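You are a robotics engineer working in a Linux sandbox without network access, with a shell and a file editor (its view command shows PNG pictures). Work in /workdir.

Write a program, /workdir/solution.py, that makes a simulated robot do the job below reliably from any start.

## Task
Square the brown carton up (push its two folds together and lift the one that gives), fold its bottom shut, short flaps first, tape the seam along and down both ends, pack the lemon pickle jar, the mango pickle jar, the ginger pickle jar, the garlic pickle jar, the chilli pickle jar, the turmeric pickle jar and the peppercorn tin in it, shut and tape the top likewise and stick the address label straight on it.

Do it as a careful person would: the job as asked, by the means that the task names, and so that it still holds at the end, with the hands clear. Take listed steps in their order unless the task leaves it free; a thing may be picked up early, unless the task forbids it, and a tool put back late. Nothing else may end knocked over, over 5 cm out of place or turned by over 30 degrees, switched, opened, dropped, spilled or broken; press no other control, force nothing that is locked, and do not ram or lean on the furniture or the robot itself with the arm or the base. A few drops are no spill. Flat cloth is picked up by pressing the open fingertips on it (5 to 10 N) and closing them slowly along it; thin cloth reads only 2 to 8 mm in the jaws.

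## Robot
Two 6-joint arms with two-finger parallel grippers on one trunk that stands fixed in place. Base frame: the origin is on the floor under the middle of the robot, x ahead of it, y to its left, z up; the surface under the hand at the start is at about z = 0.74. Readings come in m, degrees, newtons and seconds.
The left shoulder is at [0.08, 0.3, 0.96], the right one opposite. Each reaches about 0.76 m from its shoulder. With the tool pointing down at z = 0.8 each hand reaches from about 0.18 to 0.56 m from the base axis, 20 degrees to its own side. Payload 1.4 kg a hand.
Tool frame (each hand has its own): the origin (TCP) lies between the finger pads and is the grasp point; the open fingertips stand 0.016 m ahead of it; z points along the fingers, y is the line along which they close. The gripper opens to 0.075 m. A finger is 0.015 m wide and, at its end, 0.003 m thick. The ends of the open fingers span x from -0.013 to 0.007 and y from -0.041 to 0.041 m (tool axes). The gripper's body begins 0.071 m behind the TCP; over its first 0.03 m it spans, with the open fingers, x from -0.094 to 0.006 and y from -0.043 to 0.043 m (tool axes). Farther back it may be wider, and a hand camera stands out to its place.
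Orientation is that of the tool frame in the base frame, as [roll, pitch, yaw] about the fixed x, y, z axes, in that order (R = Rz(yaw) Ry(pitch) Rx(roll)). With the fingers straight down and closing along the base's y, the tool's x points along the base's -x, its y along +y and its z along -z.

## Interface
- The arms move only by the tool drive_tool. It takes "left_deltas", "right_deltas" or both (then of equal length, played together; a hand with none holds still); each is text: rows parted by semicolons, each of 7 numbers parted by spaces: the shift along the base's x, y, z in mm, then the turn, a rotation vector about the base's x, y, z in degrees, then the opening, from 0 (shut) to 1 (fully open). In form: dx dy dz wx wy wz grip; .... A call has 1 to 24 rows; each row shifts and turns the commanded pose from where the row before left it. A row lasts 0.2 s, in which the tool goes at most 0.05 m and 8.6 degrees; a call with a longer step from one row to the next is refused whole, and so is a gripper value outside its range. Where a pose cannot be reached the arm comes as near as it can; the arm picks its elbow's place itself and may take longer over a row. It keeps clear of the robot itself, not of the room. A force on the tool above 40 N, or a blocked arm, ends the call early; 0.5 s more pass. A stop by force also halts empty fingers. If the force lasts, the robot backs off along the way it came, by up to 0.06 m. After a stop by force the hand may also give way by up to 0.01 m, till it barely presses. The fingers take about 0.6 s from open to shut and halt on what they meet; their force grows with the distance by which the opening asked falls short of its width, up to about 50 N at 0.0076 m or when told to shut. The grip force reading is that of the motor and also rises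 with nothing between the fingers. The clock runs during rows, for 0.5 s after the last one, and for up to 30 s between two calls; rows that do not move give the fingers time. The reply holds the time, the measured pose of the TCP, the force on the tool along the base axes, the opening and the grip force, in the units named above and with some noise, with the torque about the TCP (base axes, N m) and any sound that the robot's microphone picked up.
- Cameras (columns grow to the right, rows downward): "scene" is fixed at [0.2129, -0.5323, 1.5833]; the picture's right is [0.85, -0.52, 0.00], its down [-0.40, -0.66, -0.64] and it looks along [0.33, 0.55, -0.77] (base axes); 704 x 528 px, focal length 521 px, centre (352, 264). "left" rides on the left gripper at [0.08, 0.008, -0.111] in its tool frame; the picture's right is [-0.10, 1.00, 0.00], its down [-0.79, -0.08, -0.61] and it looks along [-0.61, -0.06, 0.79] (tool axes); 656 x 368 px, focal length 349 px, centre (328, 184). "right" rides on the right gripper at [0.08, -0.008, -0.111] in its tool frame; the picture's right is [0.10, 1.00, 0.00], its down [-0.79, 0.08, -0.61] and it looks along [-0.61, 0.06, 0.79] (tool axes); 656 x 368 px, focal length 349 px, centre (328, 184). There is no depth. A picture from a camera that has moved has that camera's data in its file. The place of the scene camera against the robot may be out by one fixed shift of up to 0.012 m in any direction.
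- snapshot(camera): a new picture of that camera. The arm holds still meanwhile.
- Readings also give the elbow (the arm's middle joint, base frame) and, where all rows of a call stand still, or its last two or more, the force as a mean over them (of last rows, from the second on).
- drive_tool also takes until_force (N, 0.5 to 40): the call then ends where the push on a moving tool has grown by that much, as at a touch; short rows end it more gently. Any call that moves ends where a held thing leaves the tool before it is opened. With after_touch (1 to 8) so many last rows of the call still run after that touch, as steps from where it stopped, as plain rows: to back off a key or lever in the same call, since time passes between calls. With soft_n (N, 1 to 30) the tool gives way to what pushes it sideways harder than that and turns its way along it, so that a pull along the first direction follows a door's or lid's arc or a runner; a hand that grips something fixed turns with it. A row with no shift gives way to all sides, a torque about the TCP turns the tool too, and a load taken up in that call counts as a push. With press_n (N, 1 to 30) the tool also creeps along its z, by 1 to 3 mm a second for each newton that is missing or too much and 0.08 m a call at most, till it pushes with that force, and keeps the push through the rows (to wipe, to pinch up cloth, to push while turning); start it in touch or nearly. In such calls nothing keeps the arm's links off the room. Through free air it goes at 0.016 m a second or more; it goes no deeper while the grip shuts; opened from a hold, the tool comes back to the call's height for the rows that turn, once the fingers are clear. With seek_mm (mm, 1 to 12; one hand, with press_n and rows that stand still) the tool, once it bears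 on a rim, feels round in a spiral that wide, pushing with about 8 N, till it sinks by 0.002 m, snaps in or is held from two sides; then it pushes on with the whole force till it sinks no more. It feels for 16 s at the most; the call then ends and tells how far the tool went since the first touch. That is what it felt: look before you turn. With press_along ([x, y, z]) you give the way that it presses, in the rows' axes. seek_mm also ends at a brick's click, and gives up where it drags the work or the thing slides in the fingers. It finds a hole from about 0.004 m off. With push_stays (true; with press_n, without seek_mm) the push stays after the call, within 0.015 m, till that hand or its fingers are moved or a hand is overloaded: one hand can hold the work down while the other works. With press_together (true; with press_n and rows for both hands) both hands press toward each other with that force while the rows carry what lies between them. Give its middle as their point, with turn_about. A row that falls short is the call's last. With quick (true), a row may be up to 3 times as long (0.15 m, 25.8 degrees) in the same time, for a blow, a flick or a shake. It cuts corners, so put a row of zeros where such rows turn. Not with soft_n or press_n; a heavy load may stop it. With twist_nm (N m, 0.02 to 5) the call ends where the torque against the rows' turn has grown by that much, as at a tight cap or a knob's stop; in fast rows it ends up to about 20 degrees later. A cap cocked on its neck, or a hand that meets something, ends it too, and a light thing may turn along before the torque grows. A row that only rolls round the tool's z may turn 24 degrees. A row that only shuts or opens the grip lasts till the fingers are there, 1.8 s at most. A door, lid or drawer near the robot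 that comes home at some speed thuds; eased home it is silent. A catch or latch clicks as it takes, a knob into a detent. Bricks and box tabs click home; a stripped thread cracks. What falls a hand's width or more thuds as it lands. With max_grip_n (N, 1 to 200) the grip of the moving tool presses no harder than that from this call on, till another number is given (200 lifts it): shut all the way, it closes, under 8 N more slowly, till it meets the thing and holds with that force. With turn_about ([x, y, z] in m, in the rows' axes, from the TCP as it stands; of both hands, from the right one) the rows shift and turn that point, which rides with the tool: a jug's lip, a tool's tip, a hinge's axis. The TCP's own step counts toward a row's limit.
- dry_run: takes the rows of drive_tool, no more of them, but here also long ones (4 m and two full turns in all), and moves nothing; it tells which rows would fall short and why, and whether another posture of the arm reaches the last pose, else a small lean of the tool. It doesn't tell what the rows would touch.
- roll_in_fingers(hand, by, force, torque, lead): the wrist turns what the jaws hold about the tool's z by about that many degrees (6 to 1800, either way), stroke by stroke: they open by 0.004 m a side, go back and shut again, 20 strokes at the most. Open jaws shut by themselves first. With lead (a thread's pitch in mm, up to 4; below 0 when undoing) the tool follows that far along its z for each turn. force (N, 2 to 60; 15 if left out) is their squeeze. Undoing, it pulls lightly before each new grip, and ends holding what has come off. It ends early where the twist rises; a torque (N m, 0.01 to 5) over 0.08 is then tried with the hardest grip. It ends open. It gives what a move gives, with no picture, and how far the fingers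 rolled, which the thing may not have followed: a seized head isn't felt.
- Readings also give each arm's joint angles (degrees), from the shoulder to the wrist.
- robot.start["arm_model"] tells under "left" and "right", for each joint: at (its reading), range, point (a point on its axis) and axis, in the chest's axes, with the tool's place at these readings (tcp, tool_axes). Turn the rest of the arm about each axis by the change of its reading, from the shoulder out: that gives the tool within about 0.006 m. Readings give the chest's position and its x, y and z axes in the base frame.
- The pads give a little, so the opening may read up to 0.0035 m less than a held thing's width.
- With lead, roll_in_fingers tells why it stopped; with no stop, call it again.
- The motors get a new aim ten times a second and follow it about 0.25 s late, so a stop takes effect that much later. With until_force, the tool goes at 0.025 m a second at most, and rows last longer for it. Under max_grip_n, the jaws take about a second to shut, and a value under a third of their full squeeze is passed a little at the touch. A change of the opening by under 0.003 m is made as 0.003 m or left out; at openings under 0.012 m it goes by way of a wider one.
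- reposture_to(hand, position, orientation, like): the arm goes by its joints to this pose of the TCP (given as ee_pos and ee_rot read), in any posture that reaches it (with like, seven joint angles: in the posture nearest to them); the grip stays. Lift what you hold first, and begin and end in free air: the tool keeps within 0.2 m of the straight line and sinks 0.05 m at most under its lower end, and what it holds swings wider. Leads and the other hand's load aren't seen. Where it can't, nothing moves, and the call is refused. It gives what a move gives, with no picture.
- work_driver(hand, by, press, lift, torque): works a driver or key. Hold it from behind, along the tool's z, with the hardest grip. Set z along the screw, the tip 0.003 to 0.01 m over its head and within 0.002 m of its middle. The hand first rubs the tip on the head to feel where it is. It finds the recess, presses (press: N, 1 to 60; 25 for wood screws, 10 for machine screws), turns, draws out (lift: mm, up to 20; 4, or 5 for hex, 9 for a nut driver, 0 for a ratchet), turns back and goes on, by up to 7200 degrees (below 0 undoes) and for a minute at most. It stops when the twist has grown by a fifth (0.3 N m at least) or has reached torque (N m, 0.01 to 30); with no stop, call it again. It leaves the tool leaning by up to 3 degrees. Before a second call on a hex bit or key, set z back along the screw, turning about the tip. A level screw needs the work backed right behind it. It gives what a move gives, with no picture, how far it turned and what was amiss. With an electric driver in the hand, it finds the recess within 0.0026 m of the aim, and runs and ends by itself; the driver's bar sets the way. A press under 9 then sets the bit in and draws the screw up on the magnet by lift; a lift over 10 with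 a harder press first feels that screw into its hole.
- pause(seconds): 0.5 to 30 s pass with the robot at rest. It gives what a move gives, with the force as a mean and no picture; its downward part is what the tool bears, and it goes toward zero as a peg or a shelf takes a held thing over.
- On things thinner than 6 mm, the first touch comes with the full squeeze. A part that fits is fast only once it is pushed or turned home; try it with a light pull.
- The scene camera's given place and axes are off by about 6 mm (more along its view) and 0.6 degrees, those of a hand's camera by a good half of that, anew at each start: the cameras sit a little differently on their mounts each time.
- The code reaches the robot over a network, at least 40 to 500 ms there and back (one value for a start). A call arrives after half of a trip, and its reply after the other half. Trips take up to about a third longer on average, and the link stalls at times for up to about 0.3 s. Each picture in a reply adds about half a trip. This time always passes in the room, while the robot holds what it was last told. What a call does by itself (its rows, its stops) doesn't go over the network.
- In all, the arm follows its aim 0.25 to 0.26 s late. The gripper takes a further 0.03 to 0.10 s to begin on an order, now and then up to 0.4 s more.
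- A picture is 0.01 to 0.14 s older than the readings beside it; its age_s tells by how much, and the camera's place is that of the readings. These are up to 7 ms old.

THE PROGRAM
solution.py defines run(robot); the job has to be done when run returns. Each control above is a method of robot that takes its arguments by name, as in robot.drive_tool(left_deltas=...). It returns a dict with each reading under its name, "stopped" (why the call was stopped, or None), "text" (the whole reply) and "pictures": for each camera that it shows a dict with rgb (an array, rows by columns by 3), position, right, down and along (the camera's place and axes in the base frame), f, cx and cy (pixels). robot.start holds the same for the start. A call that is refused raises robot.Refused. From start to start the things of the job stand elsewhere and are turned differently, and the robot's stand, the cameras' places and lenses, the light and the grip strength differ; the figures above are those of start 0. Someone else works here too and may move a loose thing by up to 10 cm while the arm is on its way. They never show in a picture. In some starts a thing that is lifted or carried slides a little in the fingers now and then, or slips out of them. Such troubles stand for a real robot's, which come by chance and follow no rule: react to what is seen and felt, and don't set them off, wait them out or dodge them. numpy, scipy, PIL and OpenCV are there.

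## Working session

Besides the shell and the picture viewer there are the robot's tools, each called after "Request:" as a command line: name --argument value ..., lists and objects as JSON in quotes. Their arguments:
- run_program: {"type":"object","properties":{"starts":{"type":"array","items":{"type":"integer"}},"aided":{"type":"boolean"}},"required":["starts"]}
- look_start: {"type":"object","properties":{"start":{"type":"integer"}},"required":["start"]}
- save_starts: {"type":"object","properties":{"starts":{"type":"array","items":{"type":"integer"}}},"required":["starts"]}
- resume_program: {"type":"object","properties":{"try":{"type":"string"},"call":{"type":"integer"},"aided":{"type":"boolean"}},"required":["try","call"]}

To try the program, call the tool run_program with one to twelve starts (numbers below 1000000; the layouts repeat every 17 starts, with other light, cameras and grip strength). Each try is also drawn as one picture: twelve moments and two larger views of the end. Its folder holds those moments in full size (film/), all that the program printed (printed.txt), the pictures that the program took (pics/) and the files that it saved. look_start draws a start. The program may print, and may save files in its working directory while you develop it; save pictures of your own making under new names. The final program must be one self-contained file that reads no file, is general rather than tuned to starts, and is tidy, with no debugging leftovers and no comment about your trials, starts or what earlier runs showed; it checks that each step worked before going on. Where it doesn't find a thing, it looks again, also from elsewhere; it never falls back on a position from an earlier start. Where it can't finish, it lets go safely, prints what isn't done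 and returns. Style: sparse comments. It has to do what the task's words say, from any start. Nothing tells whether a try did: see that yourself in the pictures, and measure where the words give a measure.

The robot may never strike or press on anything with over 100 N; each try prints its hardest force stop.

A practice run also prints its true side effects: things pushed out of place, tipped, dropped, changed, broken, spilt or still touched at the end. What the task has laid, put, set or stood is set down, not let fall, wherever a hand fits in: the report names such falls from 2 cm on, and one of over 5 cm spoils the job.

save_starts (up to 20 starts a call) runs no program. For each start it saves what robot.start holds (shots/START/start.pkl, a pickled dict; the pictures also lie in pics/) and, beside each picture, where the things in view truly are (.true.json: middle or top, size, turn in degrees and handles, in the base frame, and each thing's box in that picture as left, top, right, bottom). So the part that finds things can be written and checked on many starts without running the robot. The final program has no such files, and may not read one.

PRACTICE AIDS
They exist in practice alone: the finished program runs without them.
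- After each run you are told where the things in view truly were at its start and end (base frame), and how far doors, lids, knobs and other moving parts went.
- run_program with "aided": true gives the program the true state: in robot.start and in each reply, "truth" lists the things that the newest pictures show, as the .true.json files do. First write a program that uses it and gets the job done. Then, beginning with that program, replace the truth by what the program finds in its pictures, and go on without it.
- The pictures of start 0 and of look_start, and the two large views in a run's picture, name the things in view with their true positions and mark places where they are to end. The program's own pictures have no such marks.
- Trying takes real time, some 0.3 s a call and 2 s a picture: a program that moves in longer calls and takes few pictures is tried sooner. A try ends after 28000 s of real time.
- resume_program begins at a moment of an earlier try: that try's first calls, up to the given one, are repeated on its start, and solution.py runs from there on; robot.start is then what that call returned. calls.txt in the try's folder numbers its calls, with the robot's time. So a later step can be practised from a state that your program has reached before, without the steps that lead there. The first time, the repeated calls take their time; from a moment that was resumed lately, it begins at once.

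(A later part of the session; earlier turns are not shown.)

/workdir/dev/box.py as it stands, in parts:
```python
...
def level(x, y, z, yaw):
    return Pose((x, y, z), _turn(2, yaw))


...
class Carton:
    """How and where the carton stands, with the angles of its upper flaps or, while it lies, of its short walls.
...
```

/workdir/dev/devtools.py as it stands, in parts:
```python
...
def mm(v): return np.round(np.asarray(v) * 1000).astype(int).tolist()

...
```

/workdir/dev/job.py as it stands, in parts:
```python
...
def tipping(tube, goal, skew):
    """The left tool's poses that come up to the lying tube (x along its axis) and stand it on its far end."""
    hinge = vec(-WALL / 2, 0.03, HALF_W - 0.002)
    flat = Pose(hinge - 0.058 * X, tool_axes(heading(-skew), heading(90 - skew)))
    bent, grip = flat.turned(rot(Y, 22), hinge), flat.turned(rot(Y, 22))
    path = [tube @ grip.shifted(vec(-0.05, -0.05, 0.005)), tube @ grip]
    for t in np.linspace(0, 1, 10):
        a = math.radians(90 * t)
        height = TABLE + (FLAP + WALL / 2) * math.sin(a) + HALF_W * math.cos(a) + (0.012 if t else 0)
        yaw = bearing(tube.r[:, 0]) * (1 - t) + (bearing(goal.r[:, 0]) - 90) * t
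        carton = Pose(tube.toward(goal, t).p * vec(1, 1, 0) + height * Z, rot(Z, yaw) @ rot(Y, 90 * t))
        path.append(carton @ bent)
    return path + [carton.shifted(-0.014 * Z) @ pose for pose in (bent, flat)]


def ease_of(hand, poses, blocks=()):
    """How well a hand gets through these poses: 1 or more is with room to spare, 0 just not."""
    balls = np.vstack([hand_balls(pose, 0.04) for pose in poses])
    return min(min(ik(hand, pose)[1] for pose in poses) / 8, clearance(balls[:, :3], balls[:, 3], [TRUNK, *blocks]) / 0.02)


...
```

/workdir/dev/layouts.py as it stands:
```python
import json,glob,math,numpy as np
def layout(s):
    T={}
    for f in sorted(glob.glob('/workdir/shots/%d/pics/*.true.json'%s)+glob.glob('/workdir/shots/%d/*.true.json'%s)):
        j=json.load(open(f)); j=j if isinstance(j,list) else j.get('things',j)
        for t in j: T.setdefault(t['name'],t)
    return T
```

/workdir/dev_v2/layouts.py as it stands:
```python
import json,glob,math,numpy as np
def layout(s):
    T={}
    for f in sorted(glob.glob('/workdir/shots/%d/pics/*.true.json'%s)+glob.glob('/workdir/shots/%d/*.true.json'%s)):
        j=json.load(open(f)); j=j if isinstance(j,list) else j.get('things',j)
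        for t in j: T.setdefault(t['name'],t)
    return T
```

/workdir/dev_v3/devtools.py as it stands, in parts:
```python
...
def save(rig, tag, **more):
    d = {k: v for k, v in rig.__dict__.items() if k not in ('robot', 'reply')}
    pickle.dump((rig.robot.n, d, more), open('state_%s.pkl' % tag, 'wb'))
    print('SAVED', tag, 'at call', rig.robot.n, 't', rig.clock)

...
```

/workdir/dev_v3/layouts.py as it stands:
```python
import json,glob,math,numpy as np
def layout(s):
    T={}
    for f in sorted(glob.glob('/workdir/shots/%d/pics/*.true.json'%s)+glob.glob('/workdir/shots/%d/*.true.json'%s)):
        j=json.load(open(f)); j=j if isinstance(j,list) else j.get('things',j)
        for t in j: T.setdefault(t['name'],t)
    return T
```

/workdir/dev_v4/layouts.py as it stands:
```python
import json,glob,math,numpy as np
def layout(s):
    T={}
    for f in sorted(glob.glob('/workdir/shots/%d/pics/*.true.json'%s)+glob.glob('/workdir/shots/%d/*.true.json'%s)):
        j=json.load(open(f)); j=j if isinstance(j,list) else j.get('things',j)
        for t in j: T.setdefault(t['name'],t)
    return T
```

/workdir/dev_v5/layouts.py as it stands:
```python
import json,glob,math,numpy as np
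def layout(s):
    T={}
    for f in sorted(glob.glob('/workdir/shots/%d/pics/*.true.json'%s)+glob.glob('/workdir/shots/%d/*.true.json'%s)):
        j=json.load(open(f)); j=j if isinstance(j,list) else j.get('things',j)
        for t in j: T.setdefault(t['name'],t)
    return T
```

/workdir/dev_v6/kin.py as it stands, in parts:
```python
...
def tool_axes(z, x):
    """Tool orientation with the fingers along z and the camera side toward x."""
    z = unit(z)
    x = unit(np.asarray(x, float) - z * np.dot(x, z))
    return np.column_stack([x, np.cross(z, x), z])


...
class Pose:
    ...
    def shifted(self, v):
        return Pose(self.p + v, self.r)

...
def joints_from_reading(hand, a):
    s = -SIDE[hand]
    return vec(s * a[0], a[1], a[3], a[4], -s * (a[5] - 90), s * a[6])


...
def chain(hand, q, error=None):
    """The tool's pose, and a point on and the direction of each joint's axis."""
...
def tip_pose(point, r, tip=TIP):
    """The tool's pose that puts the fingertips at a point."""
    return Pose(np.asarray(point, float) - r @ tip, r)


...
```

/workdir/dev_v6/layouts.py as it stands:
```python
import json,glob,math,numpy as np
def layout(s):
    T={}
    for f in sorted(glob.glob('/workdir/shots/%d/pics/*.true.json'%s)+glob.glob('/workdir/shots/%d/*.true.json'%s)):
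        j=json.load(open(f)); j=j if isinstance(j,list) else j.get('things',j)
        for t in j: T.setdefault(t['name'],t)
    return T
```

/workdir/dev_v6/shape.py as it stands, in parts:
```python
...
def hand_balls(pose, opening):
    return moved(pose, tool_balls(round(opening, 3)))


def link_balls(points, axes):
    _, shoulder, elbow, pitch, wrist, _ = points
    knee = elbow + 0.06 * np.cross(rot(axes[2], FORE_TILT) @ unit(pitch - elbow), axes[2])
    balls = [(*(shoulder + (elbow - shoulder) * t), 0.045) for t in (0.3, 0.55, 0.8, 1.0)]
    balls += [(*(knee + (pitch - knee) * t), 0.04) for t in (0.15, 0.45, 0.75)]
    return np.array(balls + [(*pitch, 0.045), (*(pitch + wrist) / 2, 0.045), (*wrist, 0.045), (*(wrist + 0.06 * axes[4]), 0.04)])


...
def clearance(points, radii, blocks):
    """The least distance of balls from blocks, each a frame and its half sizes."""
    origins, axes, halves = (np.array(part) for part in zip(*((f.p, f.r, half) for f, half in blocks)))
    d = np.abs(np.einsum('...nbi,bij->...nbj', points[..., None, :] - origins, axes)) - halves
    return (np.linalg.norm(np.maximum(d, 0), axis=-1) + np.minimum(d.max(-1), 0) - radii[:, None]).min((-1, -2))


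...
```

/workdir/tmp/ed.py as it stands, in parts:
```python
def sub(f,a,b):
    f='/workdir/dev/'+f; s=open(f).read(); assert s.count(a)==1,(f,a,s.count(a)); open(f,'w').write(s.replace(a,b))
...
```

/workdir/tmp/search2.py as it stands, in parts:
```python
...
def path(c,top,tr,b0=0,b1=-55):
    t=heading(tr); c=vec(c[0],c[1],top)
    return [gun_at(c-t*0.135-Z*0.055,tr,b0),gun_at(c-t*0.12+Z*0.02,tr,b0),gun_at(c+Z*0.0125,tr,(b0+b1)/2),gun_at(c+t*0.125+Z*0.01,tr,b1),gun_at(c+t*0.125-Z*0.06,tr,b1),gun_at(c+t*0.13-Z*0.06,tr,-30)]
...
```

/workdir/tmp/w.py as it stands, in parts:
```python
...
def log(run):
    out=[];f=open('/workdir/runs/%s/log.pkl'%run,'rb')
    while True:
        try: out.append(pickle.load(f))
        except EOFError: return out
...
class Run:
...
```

View /workdir/tmp/m.png

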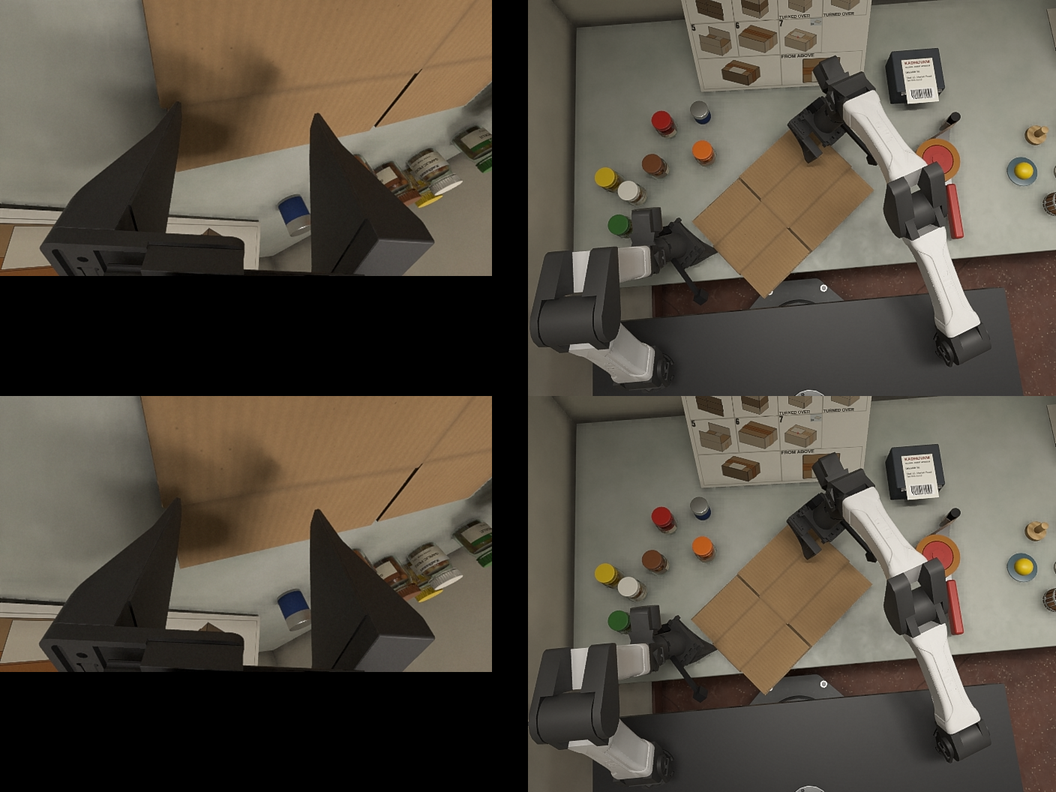

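```bash
cd /workdir/tmp; cat > lg.py <<'E'
import sys,pickle
from w import *
run=sys.argv[1]; want=[int(a) for a in sys.argv[2:]]
for n,name,a,r in log(run):
    if n in want:
        print('#',n,name,{k:(v if not isinstance(v,str) else v[:0]+'%d rows'%(v.count(';')+1)) for k,v in a.items()}); 
        print('   ',[l for l in r['text'].split('\n') if not re.match(r'(left|right|chest|clock)[_ :]',l) or 'joint' in l or 'elbow' in l])
E
python lg.py 094_start3 105 106 133; grep '^#10[3-6] \|^#13[0-3] ' ../runs/094_start3/moves.txt; for s in 0 1 4 5 7 8 10 12 13 16; do echo "-- $s"; n=$(grep ' arc 14 ' ../runs/094_start$s/notes.txt | head -1 | cut -d' ' -f1 | tr -d '#'); grep -h "^#$((n-1)) " ../runs/094_start$s/moves.txt;  grep -h ' arc \(8\|14\|25\) ' ../runs/094_start$s/notes.txt| cut -c1-80|tr '\n' ' '; echo; done
```

```text
# 105 snapshot {'camera': '1 rows'}
    ['taken']
# 106 drive_tool {'left_deltas': '5 rows', 'right_deltas': '5 rows'}
    ['left_joint angles: [2.3, 22.3, 0.0, 151.7, -12.5, 65.1, 42.1]', 'left_elbow: [0.1802, 0.2949, 1.2039]', 'right_joint angles: [20.1, 65.5, 0.0, 45.7, 58.8, 67.8, -12.0]', 'right_elbow: [0.3041, -0.211, 1.0699]', "left joints allow a turn about the tool's z of: [170.0, -70.0]", "right joints allow a turn about the tool's z of: [130.0, -110.0]", 'stops so far: 1', 'stopped in row 5 (right hand): the arm was blocked (hand on something outside); the commanded pose is now the measured one']
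# 133 drive_tool {'left_deltas': '5 rows', 'right_deltas': '5 rows'}
    ['left_joint angles: [1.7, 22.1, 0.0, 152.6, -12.8, 64.7, 42.4]', 'left_elbow: [0.179, 0.297, 1.205]', 'right_joint angles: [20.2, 64.6, 0.0, 47.1, 57.6, 68.7, -11.6]', 'right_elbow: [0.303, -0.2109, 1.0729]', "left joints allow a turn about the tool's z of: [20.0, -70.0]", "right joints allow a turn about the tool's z of: [130.0, -110.0]", 'stops so far: 2', 'stopped in row 5 (right hand): the arm was blocked; the commanded pose is now the measured one']
#104 l tip[309, 189, 741] miss[35, -20, 24] F[-7, 9, 1] w0 r tip[514, -73, 773] miss[-66, 64, 20] F[14, -10, -1] w75
#106 l tip[305, 190, 740] miss[0, 0, 0] F[0, 2, 1] w0 r tip[522, -72, 784] miss[0, 0, 0] F[-1, -1, 0] w74
#131 l tip[305, 191, 740] miss[40, -21, 24] F[-8, 9, 1] w0 r tip[514, -70, 775] miss[-65, 63, 19] F[15, -8, -1] w75
#133 l tip[301, 191, 740] miss[0, 0, 0] F[0, 1, 0] w0 r tip[523, -73, 784] miss[0, 0, 0] F[-1, 0, 0] w75
-- 0
#67 l tip[361, 153, 744] miss[12, -45, 29] F[-5, 15, 0] w0 r tip[443, -169, 802] miss[-39, 86, 28] F[4, -19, 2] w75
#66 arc 8 0.3738 0.7436 0.7637 moved [6, 18] [2.] #68 arc 14 0.3683 0.7443 0.7853 moved [5, 19] [17.] #70 arc 25 0.3624 0.744 0.8159 moved [4, 18] [29.] 
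-- 1
#90 l tip[415, 120, 743] miss[-26, -57, 23] F[4, 18, 6] w0 r tip[353, -206, 803] miss[6, 68, 37] F[-3, -18, 2] w75
#89 arc 8 0.3727 0.7433 0.7666 moved [4, 9] [8.] #91 arc 14 0.368 0.7435 0.7865 moved [3, 9] [16.] #93 arc 25 0.3618 0.7435 0.8154 moved [3, 9] [27.] 
-- 4
#102 l tip[464, 125, 741] miss[-23, -64, 23] F[-1, 16, 4] w0 r tip[434, -202, 802] miss[-9, 83, 35] F[-2, -19, 2] w75
#101 arc 8 0.3708 0.7408 0.7672 moved [0, 12] [9.] #103 arc 14 0.3654 0.7411 0.7854 moved [0, 12] [15.] #105 arc 25 0.3595 0.7415 0.8196 moved [0, 12] [29.] 
-- 5
#96 l tip[353, 149, 744] miss[23, -40, 32] F[-5, 15, 1] w0 r tip[490, -154, 803] miss[-62, 92, 22] F[10, -18, 2] w75
#95 arc 8 0.3735 0.7436 0.7691 moved [-1, 17] [8.] #97 arc 14 0.3691 0.7439 0.7874 moved [0, 18] [15.] #99 arc 25 0.3641 0.7436 0.8183 moved [-1, 18] [27.] 
-- 7
#115 l tip[364, 136, 745] miss[-16, -52, 25] F[0, 16, 5] w0 r tip[324, -196, 805] miss[3, 65, 37] F[-2, -18, 0] w75
#114 arc 8 0.3747 0.7445 0.7713 moved [1, 10] [9.] #116 arc 14 0.3703 0.7448 0.7882 moved [1, 10] [15.] #118 arc 25 0.3642 0.7448 0.819 moved [1, 10] [28.] 
-- 8
#134 l tip[339, 91, 744] miss[35, -42, 39] F[-7, 14, 2] w0 r tip[483, -209, 799] miss[-52, 84, 27] F[2, -17, 0] w75
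#133 arc 8 0.3723 0.7439 0.7648 moved [-2, 12] [7.] #135 arc 14 0.3678 0.7443 0.7831 moved [-1, 13] [14.] #137 arc 25 0.3636 0.7438 0.8158 moved [-1, 13] [26.] 
-- 10
#76 l tip[463, 116, 743] miss[-27, -67, 22] F[-2, 18, 5] w0 r tip[428, -213, 802] miss[-6, 80, 32] F[-2, -19, 2] w75
#75 arc 8 0.3728 0.7423 0.7654 moved [0, 11] [2.] #77 arc 14 0.3667 0.7428 0.7857 moved [0, 11] [16.] #79 arc 25 0.3609 0.7422 0.8161 moved [-1, 11] [27.] 
-- 12
#112 l tip[421, 117, 743] miss[-2, -57, 29] F[-2, 16, 0] w0 r tip[481, -209, 806] miss[-37, 92, 25] F[2, -19, 2] w75
#111 arc 8 0.3722 0.7428 0.7709 moved [-2, 14] [9.] #113 arc 14 0.3671 0.7434 0.7895 moved [-2, 15] [16.] #115 arc 25 0.3633 0.7429 0.8194 moved [-2, 15] [27.] 
-- 13
#92 l tip[424, 209, 742] miss[-12, -59, 23] F[0, 17, 5] w0 r tip[429, -120, 804] miss[-18, 81, 32] F[2, -20, 1] w75
#91 arc 8 0.3707 0.7416 0.7681 moved [-3, 14] [8.] #93 arc 14 0.3657 0.7419 0.7878 moved [-3, 14] [16.] #95 arc 25 0.3608 0.7417 0.8162 moved [-3, 14] [27.] 
-- 16
#92 l tip[485, 159, 743] miss[-20, -66, 22] F[-2, 16, 4] w0 r tip[484, -169, 809] miss[-23, 97, 28] F[0, -21, 2] w75
#91 arc 8 0.3714 0.7429 0.771 moved [-2, 12] [9.] #93 arc 14 0.3652 0.7432 0.7927 moved [-2, 13] [17.] #95 arc 25 0.36 0.7425 0.8224 moved [-2, 13] [29.] 
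```

```bash
cd /workdir/runs; for r in 081 083 087 093; do echo "-- $r"; grep -h ' arc \|!!\|== [23]' ${r}_start3/notes.txt | cut -c1-100 | head -12; done; cd ../tmp; python - <<'E'
import sys; sys.path.insert(0,'/workdir/dev')
from layouts import layout
import numpy as np, math
for s in range(17):
    c=layout(s).get('brown carton'); print(s, c and (c['centre'][:2], c['yaw']+180))
E
```

```text
-- 081
#75 arc 0 moved [3, -2] [2.]
#77 arc 10 moved [3, -2] [2.]
#79 arc 10 moved [3, -2] [2.]
#81 arc 30 moved [3, -2] [2.]
#83 arc 45 moved [3, -2] [2.]
#85 arc 60 moved [3, -2] [2.]
#87 arc 80 moved [3, -2] [2.]
#91 arc 145 moved [3, -2] [2.]
!! #97 the carton does not stay square [179]
-- 083
#78 arc 0 0.3748 0.7425 0.7436 moved [-7, 10] [2.]
#80 arc 0 0.3688 0.7424 0.7435 moved [-9, 11] [2.]
#82 arc 8 0.3646 0.743 0.7555 moved [-9, 12] [2.]
#84 arc 25 0.3162 0.7425 0.8099 moved [-11, 13] [2.]
#86 arc 45 0.3145 0.7416 0.8566 moved [-10, 17] [2.]
#88 arc 60 0.3147 0.7412 0.8782 moved [-15, 23] [2.]
#91 arc 80 0.3144 0.7401 0.9032 moved [-18, 27] [2.]
!! #92 stopped in row 10 (right hand): the force on the tool passed its limit at 43 N (the readings 
-- 087
!! #69 stopped in row 3 (left hand): the force on the tool passed its limit at 40 N (the readings ar
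-- 093
#71 arc 0 0.3744 0.7399 0.7514 moved [-9, 10] [2.]
#73 arc 8 0.3692 0.74 0.7626 moved [-8, 10] [5.]
#75 arc 14 0.3643 0.7404 0.7783 moved [-8, 12] [11.]
#77 arc 25 0.3611 0.7401 0.8164 moved [-8, 12] [26.]
#79 arc 45 0.3458 0.74 0.8633 moved [-9, 12] [47.]
#81 arc 60 0.3302 0.7396 0.8866 moved [-9, 11] [61.]
#83 arc 80 0.299 0.7394 0.9063 moved [-9, 11] [80.]
#85 arc 102 0.2392 0.7395 0.9021 moved [-9, 11] [108.]
#88 arc 140 0.2639 0.9578 0.87 moved [17, -13] [135.]
#90 arc 100 0.3137 0.958 0.9138 moved [22, 1] [100.]
== 2 stand it bottom up: call 95 t 134
== 3 lay the tape gun ready: call 118 t 171
0 ([0.401, 0.014], 102.0)
1 ([0.396, -0.011], 80.0)
2 ([0.435, -0.07], 90.0)
3 ([0.365, 0.053], 123.0)
4 ([0.45, -0.048], 83.0)
5 ([0.403, 0.038], 111.0)
6 ([0.435, 0.03], 90.0)
7 ([0.354, 0.014], 83.0)
8 ([0.375, -0.027], 119.0)
9 ([0.435, 0.03], 90.0)
10 ([0.448, -0.029], 85.0)
11 None
12 ([0.449, -0.054], 97.0)
13 ([0.43, 0.059], 92.0)
14 ([0.385, 0.06], 121.0)
15 ([0.438, 0.056], 108.0)
16 ([0.485, 0.03], 90.0)
```

```bash
cd /workdir/tmp; cat > bd.py <<'E'
from w import *
def show(run,n):
    r=Run(run); e=[x for x in r.log if x[0]==n][0]; rr=e[3]; h=re.search(r'\((left|right) hand',rr['text']).group(1)
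    q=joints_from_reading(h,rr[h+'_joint angles']); pose,pts,ax=chain(h,q,AS_READ)
    b=np.vstack([hand_balls(pose,rr[h+'_width']),link_balls(pts,ax)])
    c=[clearance(x[None,:3],x[None,3],[TRUNK]) for x in b]; k=np.argsort(c)[:2]
    print(run,n,h,'q',np.round(q),'tip',mm(pose@TIP),'z',np.round(pose.r[:,2],2),'x',np.round(pose.r[:,0],2))
    for i in k: print('    ball',i,len(b),mm(b[i]),mm(c[i]))
    print('    cam',mm(pose@vec(0.08,0,-0.111)),'wrist',mm(pts[4]),'pitch',mm(pts[3]),'elbow',mm(pts[2]))
for run,n in (('094_start4',300),('094_start4',313),('094_start10',274),('094_start10',287),('094_start7',137),('094_start7',150)): show(run,n)
E
python bd.py; grep -h '^#13[4-7] ' ../runs/094_start7/moves.txt; grep -h '^#29[89] \|^#300 ' ../runs/094_start4/moves.txt; grep -h '#29[0-9] carton' ../runs/094_start4/notes.txt; python w.py 094_start4 2 0.7 303 302; cp m.png m1.png; python w.py 094_start7 2 0.7 140 138; python -c "
from PIL import Image
import numpy as np
a,b=[np.array(Image.open(f)) for f in ('m1.png','m.png')]; Image.fromarray(np.vstack([a,b])).save('m.png')"
```

```text
094_start4 300 right q [ 77.  32. 100.  68. -48. -58.] tip [285, -43, 913] z [ 0.67 -0.4  -0.62] x [ 0.49 -0.4   0.78]
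    ball 48 66 [163, 3, 915, 16] 9
    ball 39 66 [176, -22, 907, 11] 12
    cam [240, -26, 1057] wrist [142, 46, 995] pitch [148, 71, 1064] elbow [97, -145, 1184]
094_start4 313 right q [ 77.  34.  99.  70. -48. -56.] tip [283, -44, 906] z [ 0.66 -0.43 -0.62] x [ 0.48 -0.39  0.79]
    ball 48 66 [162, 5, 908, 16] 2
    ball 39 66 [175, -20, 900, 11] 7
    cam [239, -21, 1050] wrist [143, 50, 986] pitch [150, 79, 1054] elbow [99, -135, 1178]
094_start10 274 right q [ 78.  24. 103.  66. -48. -54.] tip [278, -42, 940] z [ 0.69 -0.3  -0.65] x [ 0.43 -0.55  0.71]
    ball 39 66 [170, -16, 933, 11] 33
    ball 48 66 [157, 7, 945, 16] 39
    cam [226, -50, 1082] wrist [134, 35, 1030] pitch [137, 51, 1102] elbow [87, -175, 1201]
094_start10 287 right q [ 78.  25. 102.  66. -48. -53.] tip [278, -42, 937] z [ 0.69 -0.31 -0.65] x [ 0.43 -0.55  0.72]
    ball 39 66 [170, -15, 930, 11] 31
    ball 48 66 [157, 8, 942, 16] 36
    cam [226, -48, 1080] wrist [135, 38, 1027] pitch [139, 54, 1099] elbow [88, -172, 1199]
094_start7 137 left q [-86.  -4. 170. -56.  31.  62.] tip [210, 0, 911] z [ 0.58 -0.76 -0.29] x [ 0.7   0.65 -0.29]
    ball 10 66 [159, 48, 890, 9] -9
    ball 14 66 [146, 60, 894, 11] -7
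    cam [194, 150, 924] wrist [75, 112, 975] pitch [69, 181, 1000] elbow [60, 299, 1223]
094_start7 150 left q [-85. -11. 168. -43.  31.  62.] tip [210, 9, 908] z [ 0.58 -0.73 -0.36] x [ 0.7   0.67 -0.24]
    ball 10 66 [158, 58, 892, 9] -7
    ball 8 66 [159, 39, 891, 7] -6
    cam [194, 158, 934] wrist [76, 115, 984] pitch [70, 181, 1015] elbow [58, 329, 1219]
#137 l tip[205, 1, 923] miss[0, 0, 0] F[0, -1, -1] w68
#300 r tip[292, -46, 920] miss[0, 0, 0] F[0, 2, 0] w68
#299 carton on end [424, -43] [147.   1.   0.   0.   0.] share 0.92 ERR [0, 6] 0.4 true [nan  1.  1. nan]
[303, 302]
[140, 138]
```

View /workdir/tmp/m.png

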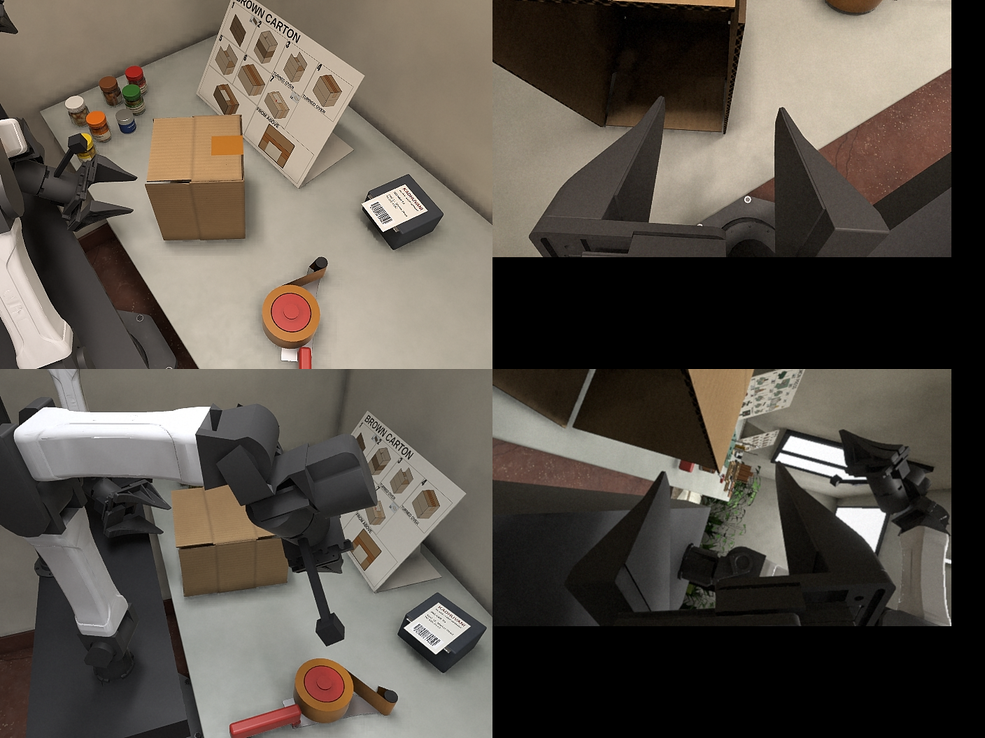

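```bash
cd /workdir/runs; grep -h 'carton on end' 09[34]_start*/notes.txt | cut -c1-100; grep -h 'carton lying.* [6-9][0-9]\.\] \|carton lying.*10[0-9]\.\] ' 094_start*/notes.txt | cut -c1-70; cd ../tmp; cat > su.py <<'E'
from w import *
def path(place,skew,along,back=0.05,up=0.012):
    c=Carton(ON_END,place); rim=c.frame
    def hold(skew, along): return tip_pose(vec(along, HALF_W - 0.002, FLAP - 0.022), tool_axes(rot(Y, -skew) @ -Z, -X))
    def turned(t, lift):
        r = rot(Z, place[2] * (1 - t) + 108 * t) @ rot(Y, 90 * (1 - t))
        middle = (rim @ (-Z * WALL / 2)) * (1 - t) + vec(0.45, -0.03, 0) * t
        return Pose((middle - r @ Z * WALL / 2) * vec(1, 1, 0) + Z * (TABLE + HALF_L * math.cos(t * math.pi / 2) + lift), r) @ Pose(WALL * Z)
    g=hold(skew,along)
    return [(rim@g).shifted(back*rim.r[:,2]+up*Z),(rim@g).shifted(0.008*Z)]+[turned(t,0.014)@g for t in np.linspace(0,1,7)]
for place in ((0.41,-0.04,147),(0.424,-0.043,147),(0.44,-0.05,147),(0.46,-0.05,147),(0.424,-0.043,138)):
  for skew,al,back,up in ((35,-0.035,.05,.012),(35,-0.035,.036,.03),(42,-0.035,.036,.03),(35,-0.05,.036,.03),(50,-0.035,.036,.03)):
    P=path(place,skew,al,back,up)
    print(place,skew,al,back,'marg',[int(ik(R,p)[1]) for p in P],'clear',[int(1000*clearance(b[:,:3],b[:,3],[TRUNK])) for b in (hand_balls(p,0.068) for p in P[:4])])
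E
python su.py
```

```text
#286 carton on end [426, -39] [146.   2.  -1.   1.  -1.] share 0.89 ERR [-2, 12] -0.3 true [nan  1. 
#285 carton on end [413, -36] [145.  -1.   0.   0.   0.] share 0.94 ERR [-4, -2] 0.3 true [nan  1. n
#287 carton on end [420, -37] [148.   1.   0.   0.   0.] share 0.94 ERR [-3, 11] 0.9 true [nan  1.  
#273 carton on end [429, -42] [147.   2.  -1.   0.   0.] share 0.92 ERR [-2, 15] -0.5 true [nan  1. 
#286 carton on end [429, -42] [147.   2.  -1.   0.   0.] share 0.92 ERR [-2, 15] -0.5 true [nan  1. 
#311 carton on end [431, -34] [141.   1.   0.  -1.   0.] share 0.93 ERR [-1, 7] -0.1 true [nan  1. n
#313 carton on end [428, -38] [146.   1.  -1.   0.   0.] share 0.92 ERR [1, 5] -0.1 true [nan  1. na
#299 carton on end [424, -43] [147.   1.   0.   0.   0.] share 0.92 ERR [0, 6] 0.4 true [nan  1.  1.
#312 carton on end [423, -43] [145.   0.  -1.   0.   0.] share 0.92 ERR [-1, 6] -0.9 true [nan  1.  
#353 carton on end [417, -38] [148.   2.   0.   1.  -1.] share 0.91 ERR [-5, 6] 1.9 true [nan  1. na
#88 carton lying [399, 46] [103.  87.] share 0.96 ERR [-3, -1] -0.4 tr
#111 carton lying [385, 6] [75. 88.] share 0.96 ERR [-5, 6] -0.5 true 
#97 carton lying [449, -5] [84. 87.] share 0.95 ERR [-2, 7] 0.3 true [
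#133 carton lying [445, 1] [101.  85.] share 0.95 ERR [-2, 5] 0.5 true
#113 carton lying [423, 80] [91. 88.] share 0.97 ERR [-3, 3] 0.8 true 
#113 carton lying [491, 39] [86. 90.] share 0.96 ERR [1, 3] -0.4 true 
#123 carton lying [458, 21] [85. 87.] share 0.95 ERR [-1, 4] -0.2 true
#117 carton lying [403, 39] [112.  87.] share 0.97 ERR [-2, 0] -0.6 tr
#136 carton lying [354, 24] [82. 87.] share 0.96 ERR [0, 8] -0.7 true 
#149 carton lying [354, 24] [81. 88.] share 0.96 ERR [0, 8] -1.6 true 
#155 carton lying [377, -4] [114.  85.] share 0.95 ERR [-4, 2] -0.3 tr
(0.41, -0.04, 147) 35 -0.035 0.05 marg [17, 29, 28, 16, 8, 5, 6, 14, 25] clear [-12, 19, 20, 74]
(0.41, -0.04, 147) 35 -0.035 0.036 marg [17, 29, 28, 16, 8, 5, 6, 14, 25] clear [6, 19, 20, 74]
(0.41, -0.04, 147) 42 -0.035 0.036 marg [20, 31, 30, 18, 9, 5, 7, 14, 25] clear [21, 23, 25, 87]
(0.41, -0.04, 147) 35 -0.05 0.036 marg [14, 26, 25, 14, 6, 3, 5, 12, 24] clear [20, 22, 25, 88]
(0.41, -0.04, 147) 50 -0.035 0.036 marg [22, 33, 31, 18, 10, 6, 7, 14, 24] clear [35, 34, 38, 99]
(0.424, -0.043, 147) 35 -0.035 0.05 marg [20, 32, 31, 18, 9, 4, 6, 13, 25] clear [-7, 33, 34, 82]
(0.424, -0.043, 147) 35 -0.035 0.036 marg [19, 32, 31, 18, 9, 4, 6, 13, 25] clear [12, 33, 34, 82]
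(0.424, -0.043, 147) 42 -0.035 0.036 marg [22, 34, 33, 19, 9, 5, 6, 14, 25] clear [25, 36, 38, 95]
(0.424, -0.043, 147) 35 -0.05 0.036 marg [16, 29, 28, 15, 7, 2, 4, 12, 24] clear [25, 35, 37, 95]
(0.424, -0.043, 147) 50 -0.035 0.036 marg [24, 34, 33, 19, 9, 5, 7, 13, 24] clear [42, 45, 49, 107]
(0.44, -0.05, 147) 35 -0.035 0.05 marg [23, 33, 33, 19, 9, 4, 5, 13, 25] clear [8, 49, 50, 91]
(0.44, -0.05, 147) 35 -0.035 0.036 marg [23, 33, 33, 19, 9, 4, 5, 13, 25] clear [25, 49, 50, 91]
(0.44, -0.05, 147) 42 -0.035 0.036 marg [25, 37, 36, 20, 10, 5, 6, 13, 25] clear [35, 51, 53, 104]
(0.44, -0.05, 147) 35 -0.05 0.036 marg [20, 33, 32, 17, 7, 2, 4, 11, 24] clear [34, 51, 52, 104]
(0.44, -0.05, 147) 50 -0.035 0.036 marg [27, 33, 33, 20, 9, 4, 6, 13, 24] clear [50, 59, 62, 116]
(0.46, -0.05, 147) 35 -0.035 0.05 marg [27, 33, 33, 21, 9, 4, 5, 12, 25] clear [28, 61, 66, 104]
(0.46, -0.05, 147) 35 -0.035 0.036 marg [27, 33, 33, 21, 9, 4, 5, 12, 25] clear [43, 61, 66, 104]
(0.46, -0.05, 147) 42 -0.035 0.036 marg [28, 33, 33, 21, 9, 4, 5, 13, 25] clear [51, 71, 72, 116]
(0.46, -0.05, 147) 35 -0.05 0.036 marg [24, 33, 33, 18, 7, 1, 3, 11, 24] clear [50, 71, 72, 115]
(0.46, -0.05, 147) 50 -0.035 0.036 marg [29, 29, 29, 20, 9, 3, 5, 12, 24] clear [63, 78, 80, 129]
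(0.424, -0.043, 138) 35 -0.035 0.05 marg [4, 15, 14, 8, 3, 2, 6, 14, 25] clear [1, 38, 38, 85]
(0.424, -0.043, 138) 35 -0.035 0.036 marg [4, 15, 14, 8, 3, 2, 6, 14, 25] clear [18, 38, 38, 85]
(0.424, -0.043, 138) 42 -0.035 0.036 marg [8, 19, 18, 10, 5, 4, 7, 15, 25] clear [30, 40, 42, 96]
(0.424, -0.043, 138) 35 -0.05 0.036 marg [1, 12, 11, 6, 1, 1, 4, 13, 24] clear [29, 39, 41, 98]
(0.424, -0.043, 138) 50 -0.035 0.036 marg [12, 22, 21, 12, 7, 5, 8, 15, 24] clear [45, 49, 52, 108]
```

```bash
cd /workdir/tmp; sed -n '/== 7/,/== 8/p' ../runs/094_start16/notes.txt | cut -c1-150; sed -n '/^#25[5-9] /,/^#28[4-9] /p' ../runs/094_start16/moves.txt | cut -c1-150; python w.py 094_start16 3 0.55 271 272 273 284 285 286
```

```text
== 7 turn the carton over: call 273 t 387
#287 carton bottom up [443, -67] [152.  90.  90.  90.  90.] share 0.97
!! #287 the carton has not turned over [437]
#299 carton bottom up [442, -67] [151.  90.  90.  91.  90.] share 0.98
#313 carton on end [428, -38] [146.   1.  -1.   0.   0.] share 0.92 ERR [1, 5] -0.1 true [nan  1. nan nan]
#316 flap 0.0026
#328 carton upright [466, -48] [142.   1.   1.   1.   1.] share 0.95 ERR [0, 3] -0.7 true [ 1.  1. -0. nan]
== 8 pack the goods: call 328 t 462
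#255 r tip[266, 127, 1029] miss[19, -27, 18] F[-3, 4, -6] w22
#256 r tip[270, 126, 1030] miss[21, -32, 17] F[-5, 6, -4] w22
#257 r tip[272, 127, 986] miss[19, -31, 9] F[-4, 3, -3] w22
#258 r tip[316, 87, 1040] miss[25, -37, 10] F[-6, 5, -4] w22
#259 r tip[291, 100, 1028] miss[5, 0, 28] F[0, -1, -4] w22
#260 l tip[438, 95, 974] miss[-1, 2, 0] F[-1, -1, -2] w0
#261 r tip[314, 79, 1158] miss[5, -3, 30] F[-1, -2, -8] w22
#262 r tip[423, -29, 1166] miss[4, -2, 48] F[-1, 0, -7] w22
#264 r tip[440, -435, 892] miss[6, 8, 13] F[2, -2, -4] w22
#265 r tip[442, -430, 767] miss[5, 3, 8] F[-2, 1, -1] w22
#266 r tip[451, -424, 753] miss[-4, -2, -3] F[0, -1, 1] w22
#267 r tip[448, -425, 749] miss[-2, -1, 1] F[0, 0, 1] w53
#268 r tip[449, -427, 830] miss[-2, 0, -6] F[-2, 2, -1] w53
#270 l tip[264, 299, 1089] miss[-1, -1, 2] F[0, 1, 1] w0 r tip[411, -392, 1091] miss[-1, 0, -1] F[0, 0, -1] w0
#274 l tip[455, 41, 920] miss[1, 0, 3] F[-4, 0, -1] w75 r tip[318, -84, 922] miss[2, 2, 1] F[2, -1, 1] w75
#275 l tip[438, 27, 908] miss[-3, -7, 12] F[-8, 3, 0] w75 r tip[336, -64, 911] miss[4, 3, 8] F[-3, -4, 0] w75
#276 l tip[436, 22, 909] miss[-33, -35, 32] F[8, 11, 0] w75 r tip[339, -65, 912] miss[28, 13, 46] F[-8, -8, -2] w75
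#277 l tip[439, 18, 944] miss[-33, -31, 27] F[2, 7, -3] w75 r tip[343, -68, 934] miss[25, 13, 48] F[-5, -6, -4] w75
#278 l tip[466, -1, 991] miss[-41, -28, 22] F[2, 9, -3] w75 r tip[370, -87, 970] miss[22, 12, 43] F[-11, -8, -2] w75
#279 l tip[501, -19, 1036] miss[-46, -28, 12] F[6, 8, -2] w75 r tip[409, -109, 1004] miss[18, 16, 40] F[-13, -7, -5] w75
#280 l tip[516, -24, 1003] miss[-50, -33, 13] F[3, 10, 0] w75 r tip[420, -115, 989] miss[19, 14, 25] F[-11, -8, 2] w75
#281 l tip[528, -26, 968] miss[-58, -37, 12] F[1, 11, -1] w75 r tip[418, -106, 972] miss[29, 3, 8] F[-9, -8, 7] w75
#282 l tip[536, 3, 959] miss[0, -1, 5] F[4, -1, 0] w75 r tip[424, -143, 961] miss[1, -4, 0] F[3, 0, 0] w75
#283 l tip[537, 30, 973] miss[-1, 0, 3] F[4, -2, 1] w75 r tip[413, -168, 975] miss[0, -2, 1] F[-1, 0, -2] w75
#284 l tip[263, 298, 1091] miss[-1, 0, -1] F[0, 0, 2] w0 r tip[410, -390, 1091] miss[0, -2, -1] F[0, 2, -3] w0
[271, 272, 273, 285, 285, 286]
```

View /workdir/tmp/m.png

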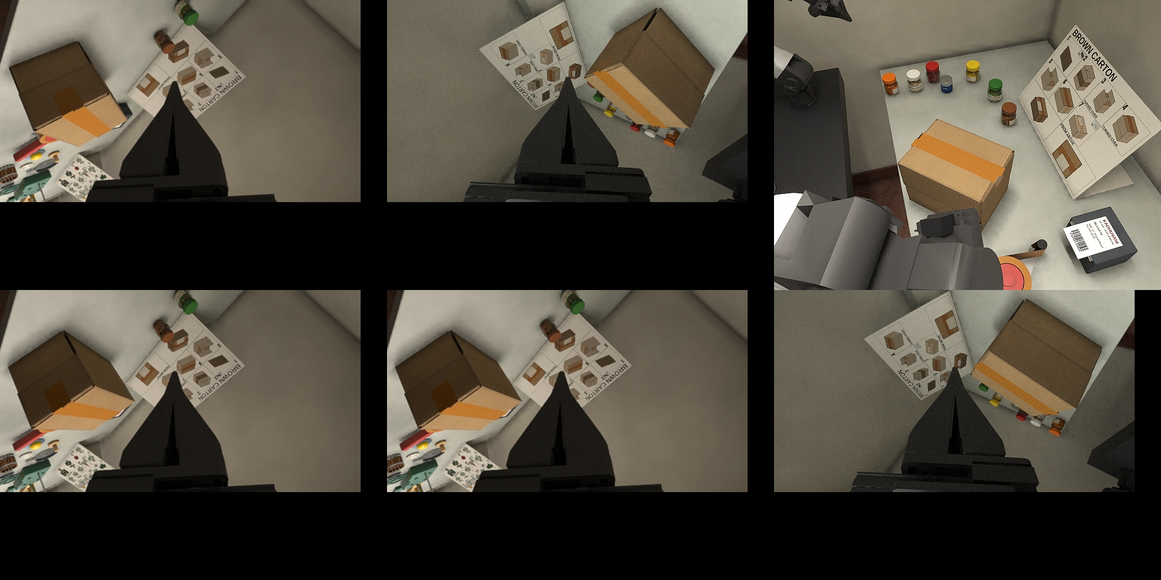

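```bash
cd /workdir/tmp; cat > su2.py <<'E'
from w import *
goal=Carton(BOTTOM_UP,BOTTOM_WORK)
for place in ((0.354,0.024,82),(0.37,0.024,82),(0.385,0.006,75),(0.39,0.024,82),(0.377,-0.004,114),(0.36,0.07,127)):
    c=Carton(LYING,place,[87]); angle=math.radians(87)
    tube = c.frame @ level(-2 * HALF_W * math.cos(angle), 0, HALF_W * (2 * math.sin(angle) - 1), -90)
    for skew in (40,48,56,64,72):
        P=tipping(tube, goal.frame.shifted(vec(0.02, 0.003, 0)), skew)
        print(place,skew,'ease %.2f'%ease_of(L,P),'marg',[int(ik(L,p)[1]) for p in P[:3]],int(min(ik(L,p)[1] for p in P[3:])),'clear',[int(1000*clearance(b[:,:3],b[:,3],[TRUNK])) for b in (hand_balls(p,o) for p,o in zip(P[:4],(.068,.068,0,0)))])
E
python su2.py
```

```text
(0.354, 0.024, 82) 40 ease -0.45 marg [4, -3, 0] 15 clear [-20, -12, 21, 87]
(0.354, 0.024, 82) 48 ease -0.80 marg [0, -6, -4] 15 clear [-22, -10, 20, 87]
(0.354, 0.024, 82) 56 ease -1.10 marg [-4, -8, -6] 12 clear [-20, -9, 20, 87]
(0.354, 0.024, 82) 64 ease -2.34 marg [-15, -18, -6] 9 clear [-23, -10, 22, 87]
(0.354, 0.024, 82) 72 ease -3.73 marg [-29, -24, -4] 8 clear [-21, -7, 24, 87]
(0.37, 0.024, 82) 40 ease -0.36 marg [4, -1, 0] 15 clear [-17, -5, 25, 94]
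(0.37, 0.024, 82) 48 ease -0.56 marg [0, -4, -2] 16 clear [-18, -4, 26, 95]
(0.37, 0.024, 82) 56 ease -0.69 marg [-3, -5, -3] 13 clear [-16, -1, 28, 94]
(0.37, 0.024, 82) 64 ease -1.64 marg [-13, -12, -3] 11 clear [-18, 2, 27, 94]
(0.37, 0.024, 82) 72 ease -3.08 marg [-24, -17, -1] 10 clear [-16, 5, 26, 95]
(0.385, 0.006, 75) 40 ease -0.17 marg [1, 0, 2] 13 clear [-13, 10, 32, 104]
(0.385, 0.006, 75) 48 ease -0.21 marg [-1, 0, 1] 19 clear [-11, 12, 33, 105]
(0.385, 0.006, 75) 56 ease -0.42 marg [-3, 0, 1] 17 clear [-12, 15, 35, 106]
(0.385, 0.006, 75) 64 ease -1.00 marg [-8, 1, 3] 16 clear [-9, 21, 39, 106]
(0.385, 0.006, 75) 72 ease -1.82 marg [-14, 0, 6] 16 clear [-11, 28, 44, 107]
(0.39, 0.024, 82) 40 ease -0.21 marg [4, 0, 2] 14 clear [-13, 9, 31, 103]
(0.39, 0.024, 82) 48 ease -0.22 marg [0, -1, 0] 18 clear [-11, 10, 32, 103]
(0.39, 0.024, 82) 56 ease -0.28 marg [-2, -2, 0] 15 clear [-12, 11, 32, 104]
(0.39, 0.024, 82) 64 ease -1.21 marg [-9, -6, 0] 14 clear [-11, 14, 34, 104]
(0.39, 0.024, 82) 72 ease -2.34 marg [-18, -9, 2] 13 clear [-11, 20, 37, 104]
(0.377, -0.004, 114) 40 ease -0.21 marg [25, 29, 30] 17 clear [-7, 3, 21, 88]
(0.377, -0.004, 114) 48 ease -0.35 marg [31, 30, 30] 35 clear [-9, 1, 21, 85]
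(0.377, -0.004, 114) 56 ease -0.50 marg [33, 21, 24] 33 clear [-10, 0, 20, 83]
(0.377, -0.004, 114) 64 ease -0.43 marg [20, 8, 16] 26 clear [-10, 0, 18, 81]
(0.377, -0.004, 114) 72 ease -0.37 marg [9, -2, 5] 21 clear [-11, -1, 17, 81]
(0.36, 0.07, 127) 40 ease -0.21 marg [17, 19, 19] 17 clear [-4, -2, 16, 80]
(0.36, 0.07, 127) 48 ease -0.35 marg [20, 23, 23] 34 clear [-6, -4, 13, 74]
(0.36, 0.07, 127) 56 ease -0.49 marg [26, 20, 20] 29 clear [-9, -4, 11, 71]
(0.36, 0.07, 127) 64 ease -0.51 marg [24, 10, 14] 22 clear [-10, -7, 10, 72]
(0.36, 0.07, 127) 72 ease -0.66 marg [9, -5, 4] 15 clear [-10, -10, 11, 69]
```

```bash
cd /workdir/tmp; cat ed.py; cat fake.py | head -70; python - <<'E'
from ed import *
sub('job.py',"path = [tube @ grip.shifted(vec(-0.05, -0.05, 0.005)), tube @ grip]","path = [tube @ grip.shifted(vec(-0.046, -0.05, 0.024)), tube @ grip.shifted(0.003 * Z)]")
E
sed -i 's/(.068,.068,0,0)/(.06,.06,0,0)/; s/for skew in (40,48,56,64,72)/for skew in (32,40,48)/' su2.py; python su2.py
```

```text
def sub(f,a,b):
    f='/workdir/dev/'+f; s=open(f).read(); assert s.count(a)==1,(f,a,s.count(a)); open(f,'w').write(s.replace(a,b))
def between(f,a,b,new):
    f='/workdir/dev/'+f; s=open(f).read(); assert s.count(a)==1,(f,a,s.count(a)); i=s.index(a); j=s.index(b,i); open(f,'w').write(s[:i]+new+s[j:])
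import sys,pickle,time,traceback; sys.path.insert(0,'/workdir/dev')
from job import *
from layouts import layout
np.set_printoptions(precision=3,suppress=True,linewidth=170)
GUN={0:(.34,-.387),1:(.29,-.437),2:(.34,-.487),5:(.34,-.387),6:(.34,-.387),11:(.34,-.437),13:(.39,-.337),14:(.34,-.387),16:(.39,-.387),4:(.39,-.437),7:(.29,-.437),12:(.39,-.437),10:(.39,-.437),15:(.39,-.337),3:(.34,-.337)}
class Fake:
    class Refused(Exception): pass
    def __init__(s,start):
        st=pickle.load(open('/workdir/shots/%d/start.pkl'%start,'rb')); s.clock=0; s.low=99
        s.p={h:Pose(st[h+'_ee_pos'],Rotation.from_euler('xyz',st[h+'_ee_rot'],degrees=True).as_matrix()) for h in (L,R)}; s.w={L:.075,R:.075}; s.obj={L:0,R:0}; s.start=s.reply()
    def reply(s):
        d={'clock':s.clock,'stopped':None,'text':''}
        for h in (L,R):
            d[h+'_ee_pos']=s.p[h].p; d[h+'_ee_rot']=Rotation.from_matrix(s.p[h].r).as_euler('xyz',degrees=True); d[h+'_joint angles']=reading_from_joints(h,ik(h,s.p[h])[0]); d[h+'_width']=max(s.w[h],s.obj[h])
        return d
    def drive_tool(s,**a):
        rows={h:[np.array(r.split(),float) for r in a[h+'_deltas'].split(';')] for h in (L,R) if h+'_deltas' in a}
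        for i in range(len(next(iter(rows.values())))):
            for h in rows:
                r=rows[h][i]; s.p[h]=Pose(s.p[h].p+r[:3]/1000,rexp(np.radians(r[3:6]))@s.p[h].r); s.w[h]=r[6]*.075; s.low=min(s.low,ik(h,s.p[h])[1])
            s.clock+=.2
        s.clock+=.8
        return s.reply()
    def reposture_to(s,**a): return s.reply()
import job; job.lid_near=lambda v,n,t:t; _loaded=job.loaded
class Sim(Job):
    def __init__(s,start):
        super().__init__(Fake(start)); s.T=layout(start); s.n=start; s.moves=[]
    def survey(s):
        for pair in zip(SURVEY[L][::-1], SURVEY[R]):
            s.travel({h: Pose(point, hand_axes(*axes)) for h, (point, axes) in zip((L, R), pair)}, grip={L: 0, R: 0}, rest=1)
        T=s.T; c=T.get('brown carton') or {'centre':[.43,-.02],'yaw':-85}
        s.carton=Carton(LYING,(*c['centre'][:2],c['yaw']+180),[2]); s.guesses=[s.carton]
        s.jars={n:vec(*T[n]['centre'][:2],TOPS[n]) for n in GOODS}; l=T['address label']
        s.label=level(*l['centre'][:2],LABEL_Z,l['yaw']+90); s.gun=level(*GUN.get(s.n,(.34,-.387)),.769,0); s.fence()
    def look(s,name): return None
    def note_lids(s,view,lost=None): return dict(s.jars)
    def find_gun(s,views,guess=None): pass
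    def find_label(s,views): pass
    def fit_carton(s,views,guesses): s.guesses=[s.carton]; return True
    def report(s,*a): pass
    def take(s,hand,name,lean):
        s.robot.obj[hand]=.045; s.moves.append('%s%s%d'%(hand[0].upper()*(hand==R),name[:2],lean)); return super().take(hand,name,lean)
    def jaws(s,h,g,force=200):
        if g: s.robot.obj[h]=0
        elif force==200: s.robot.obj[h]=.021 if h==R else .003
        super().jaws(h,g,force)
    def square(s):
        job.loaded=lambda h,p,f,point=None: (_loaded(h,p,f), p)[1]
        d=np.linalg.norm
        class N:
            def __getattr__(s_,k): return getattr(np,k)
        try:
            s.sq=True; super().square()
        finally: job.loaded=_loaded; s.sq=False
    sq=False
    def tip(s,h): return super().tip(h)-(0.006*s.carton.frame.r[:,0] if s.sq else 0)
    def stand_up(s): s.robot.obj[L]=.003; super().stand_up()
    def ready_gun(s):
        super().ready_gun(); b=moved(s.gun,GUN_BALLS); s.moves.append("[gun %.0f]"%(1e3*clearance(b[:,:3],b[:,3],s.carton.blocks)))
    def roll_tape(s): super().roll_tape(); s.heard='snap'
def go(n):
    s=Sim(n); t=time.time(); out=[]
    for what,step in STEPS:
        s.robot.low=99
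        try: getattr(s,step.__name__)()
        except Trouble as e:
            tb=[f for f in traceback.extract_tb(e.__traceback__) if 'job.py' in f.filename]
            out.append('FAIL %s: %s %s'%(what,e,[f.lineno for f in tb])); break
        if s.robot.low<2: out.append('%s %.0f'%(step.__name__,s.robot.low))
(0.354, 0.024, 82) 32 ease -0.06 marg [12, 1, 3] 0 clear [1, -6, 20, 87]
(0.354, 0.024, 82) 40 ease -0.38 marg [6, -3, 0] 15 clear [0, -6, 21, 87]
(0.354, 0.024, 82) 48 ease -0.79 marg [0, -6, -4] 15 clear [0, -5, 20, 87]
(0.37, 0.024, 82) 32 ease -0.15 marg [11, 2, 4] -1 clear [4, 0, 24, 94]
(0.37, 0.024, 82) 40 ease -0.21 marg [6, -1, 0] 15 clear [2, 0, 25, 94]
(0.37, 0.024, 82) 48 ease -0.55 marg [1, -4, -2] 16 clear [1, 0, 26, 95]
(0.385, 0.006, 75) 32 ease -0.39 marg [7, 2, 4] -3 clear [7, 11, 30, 103]
(0.385, 0.006, 75) 40 ease 0.04 marg [3, 0, 2] 13 clear [8, 13, 32, 104]
(0.385, 0.006, 75) 48 ease -0.07 marg [0, 0, 1] 19 clear [8, 15, 33, 105]
(0.39, 0.024, 82) 32 ease -0.26 marg [11, 3, 5] -2 clear [7, 11, 30, 103]
(0.39, 0.024, 82) 40 ease 0.06 marg [6, 0, 2] 14 clear [8, 12, 31, 103]
(0.39, 0.024, 82) 48 ease -0.21 marg [2, -1, 0] 18 clear [8, 12, 32, 103]
(0.377, -0.004, 114) 32 ease 0.02 marg [21, 23, 24] 0 clear [12, 7, 23, 91]
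(0.377, -0.004, 114) 40 ease 0.31 marg [25, 29, 30] 17 clear [11, 6, 21, 88]
(0.377, -0.004, 114) 48 ease 0.19 marg [31, 30, 30] 35 clear [10, 3, 21, 85]
(0.36, 0.07, 127) 32 ease 0.02 marg [16, 17, 17] 0 clear [17, 1, 19, 87]
(0.36, 0.07, 127) 40 ease -0.06 marg [17, 19, 19] 17 clear [15, -1, 16, 80]
(0.36, 0.07, 127) 48 ease -0.15 marg [21, 23, 23] 34 clear [12, -2, 13, 74]
```

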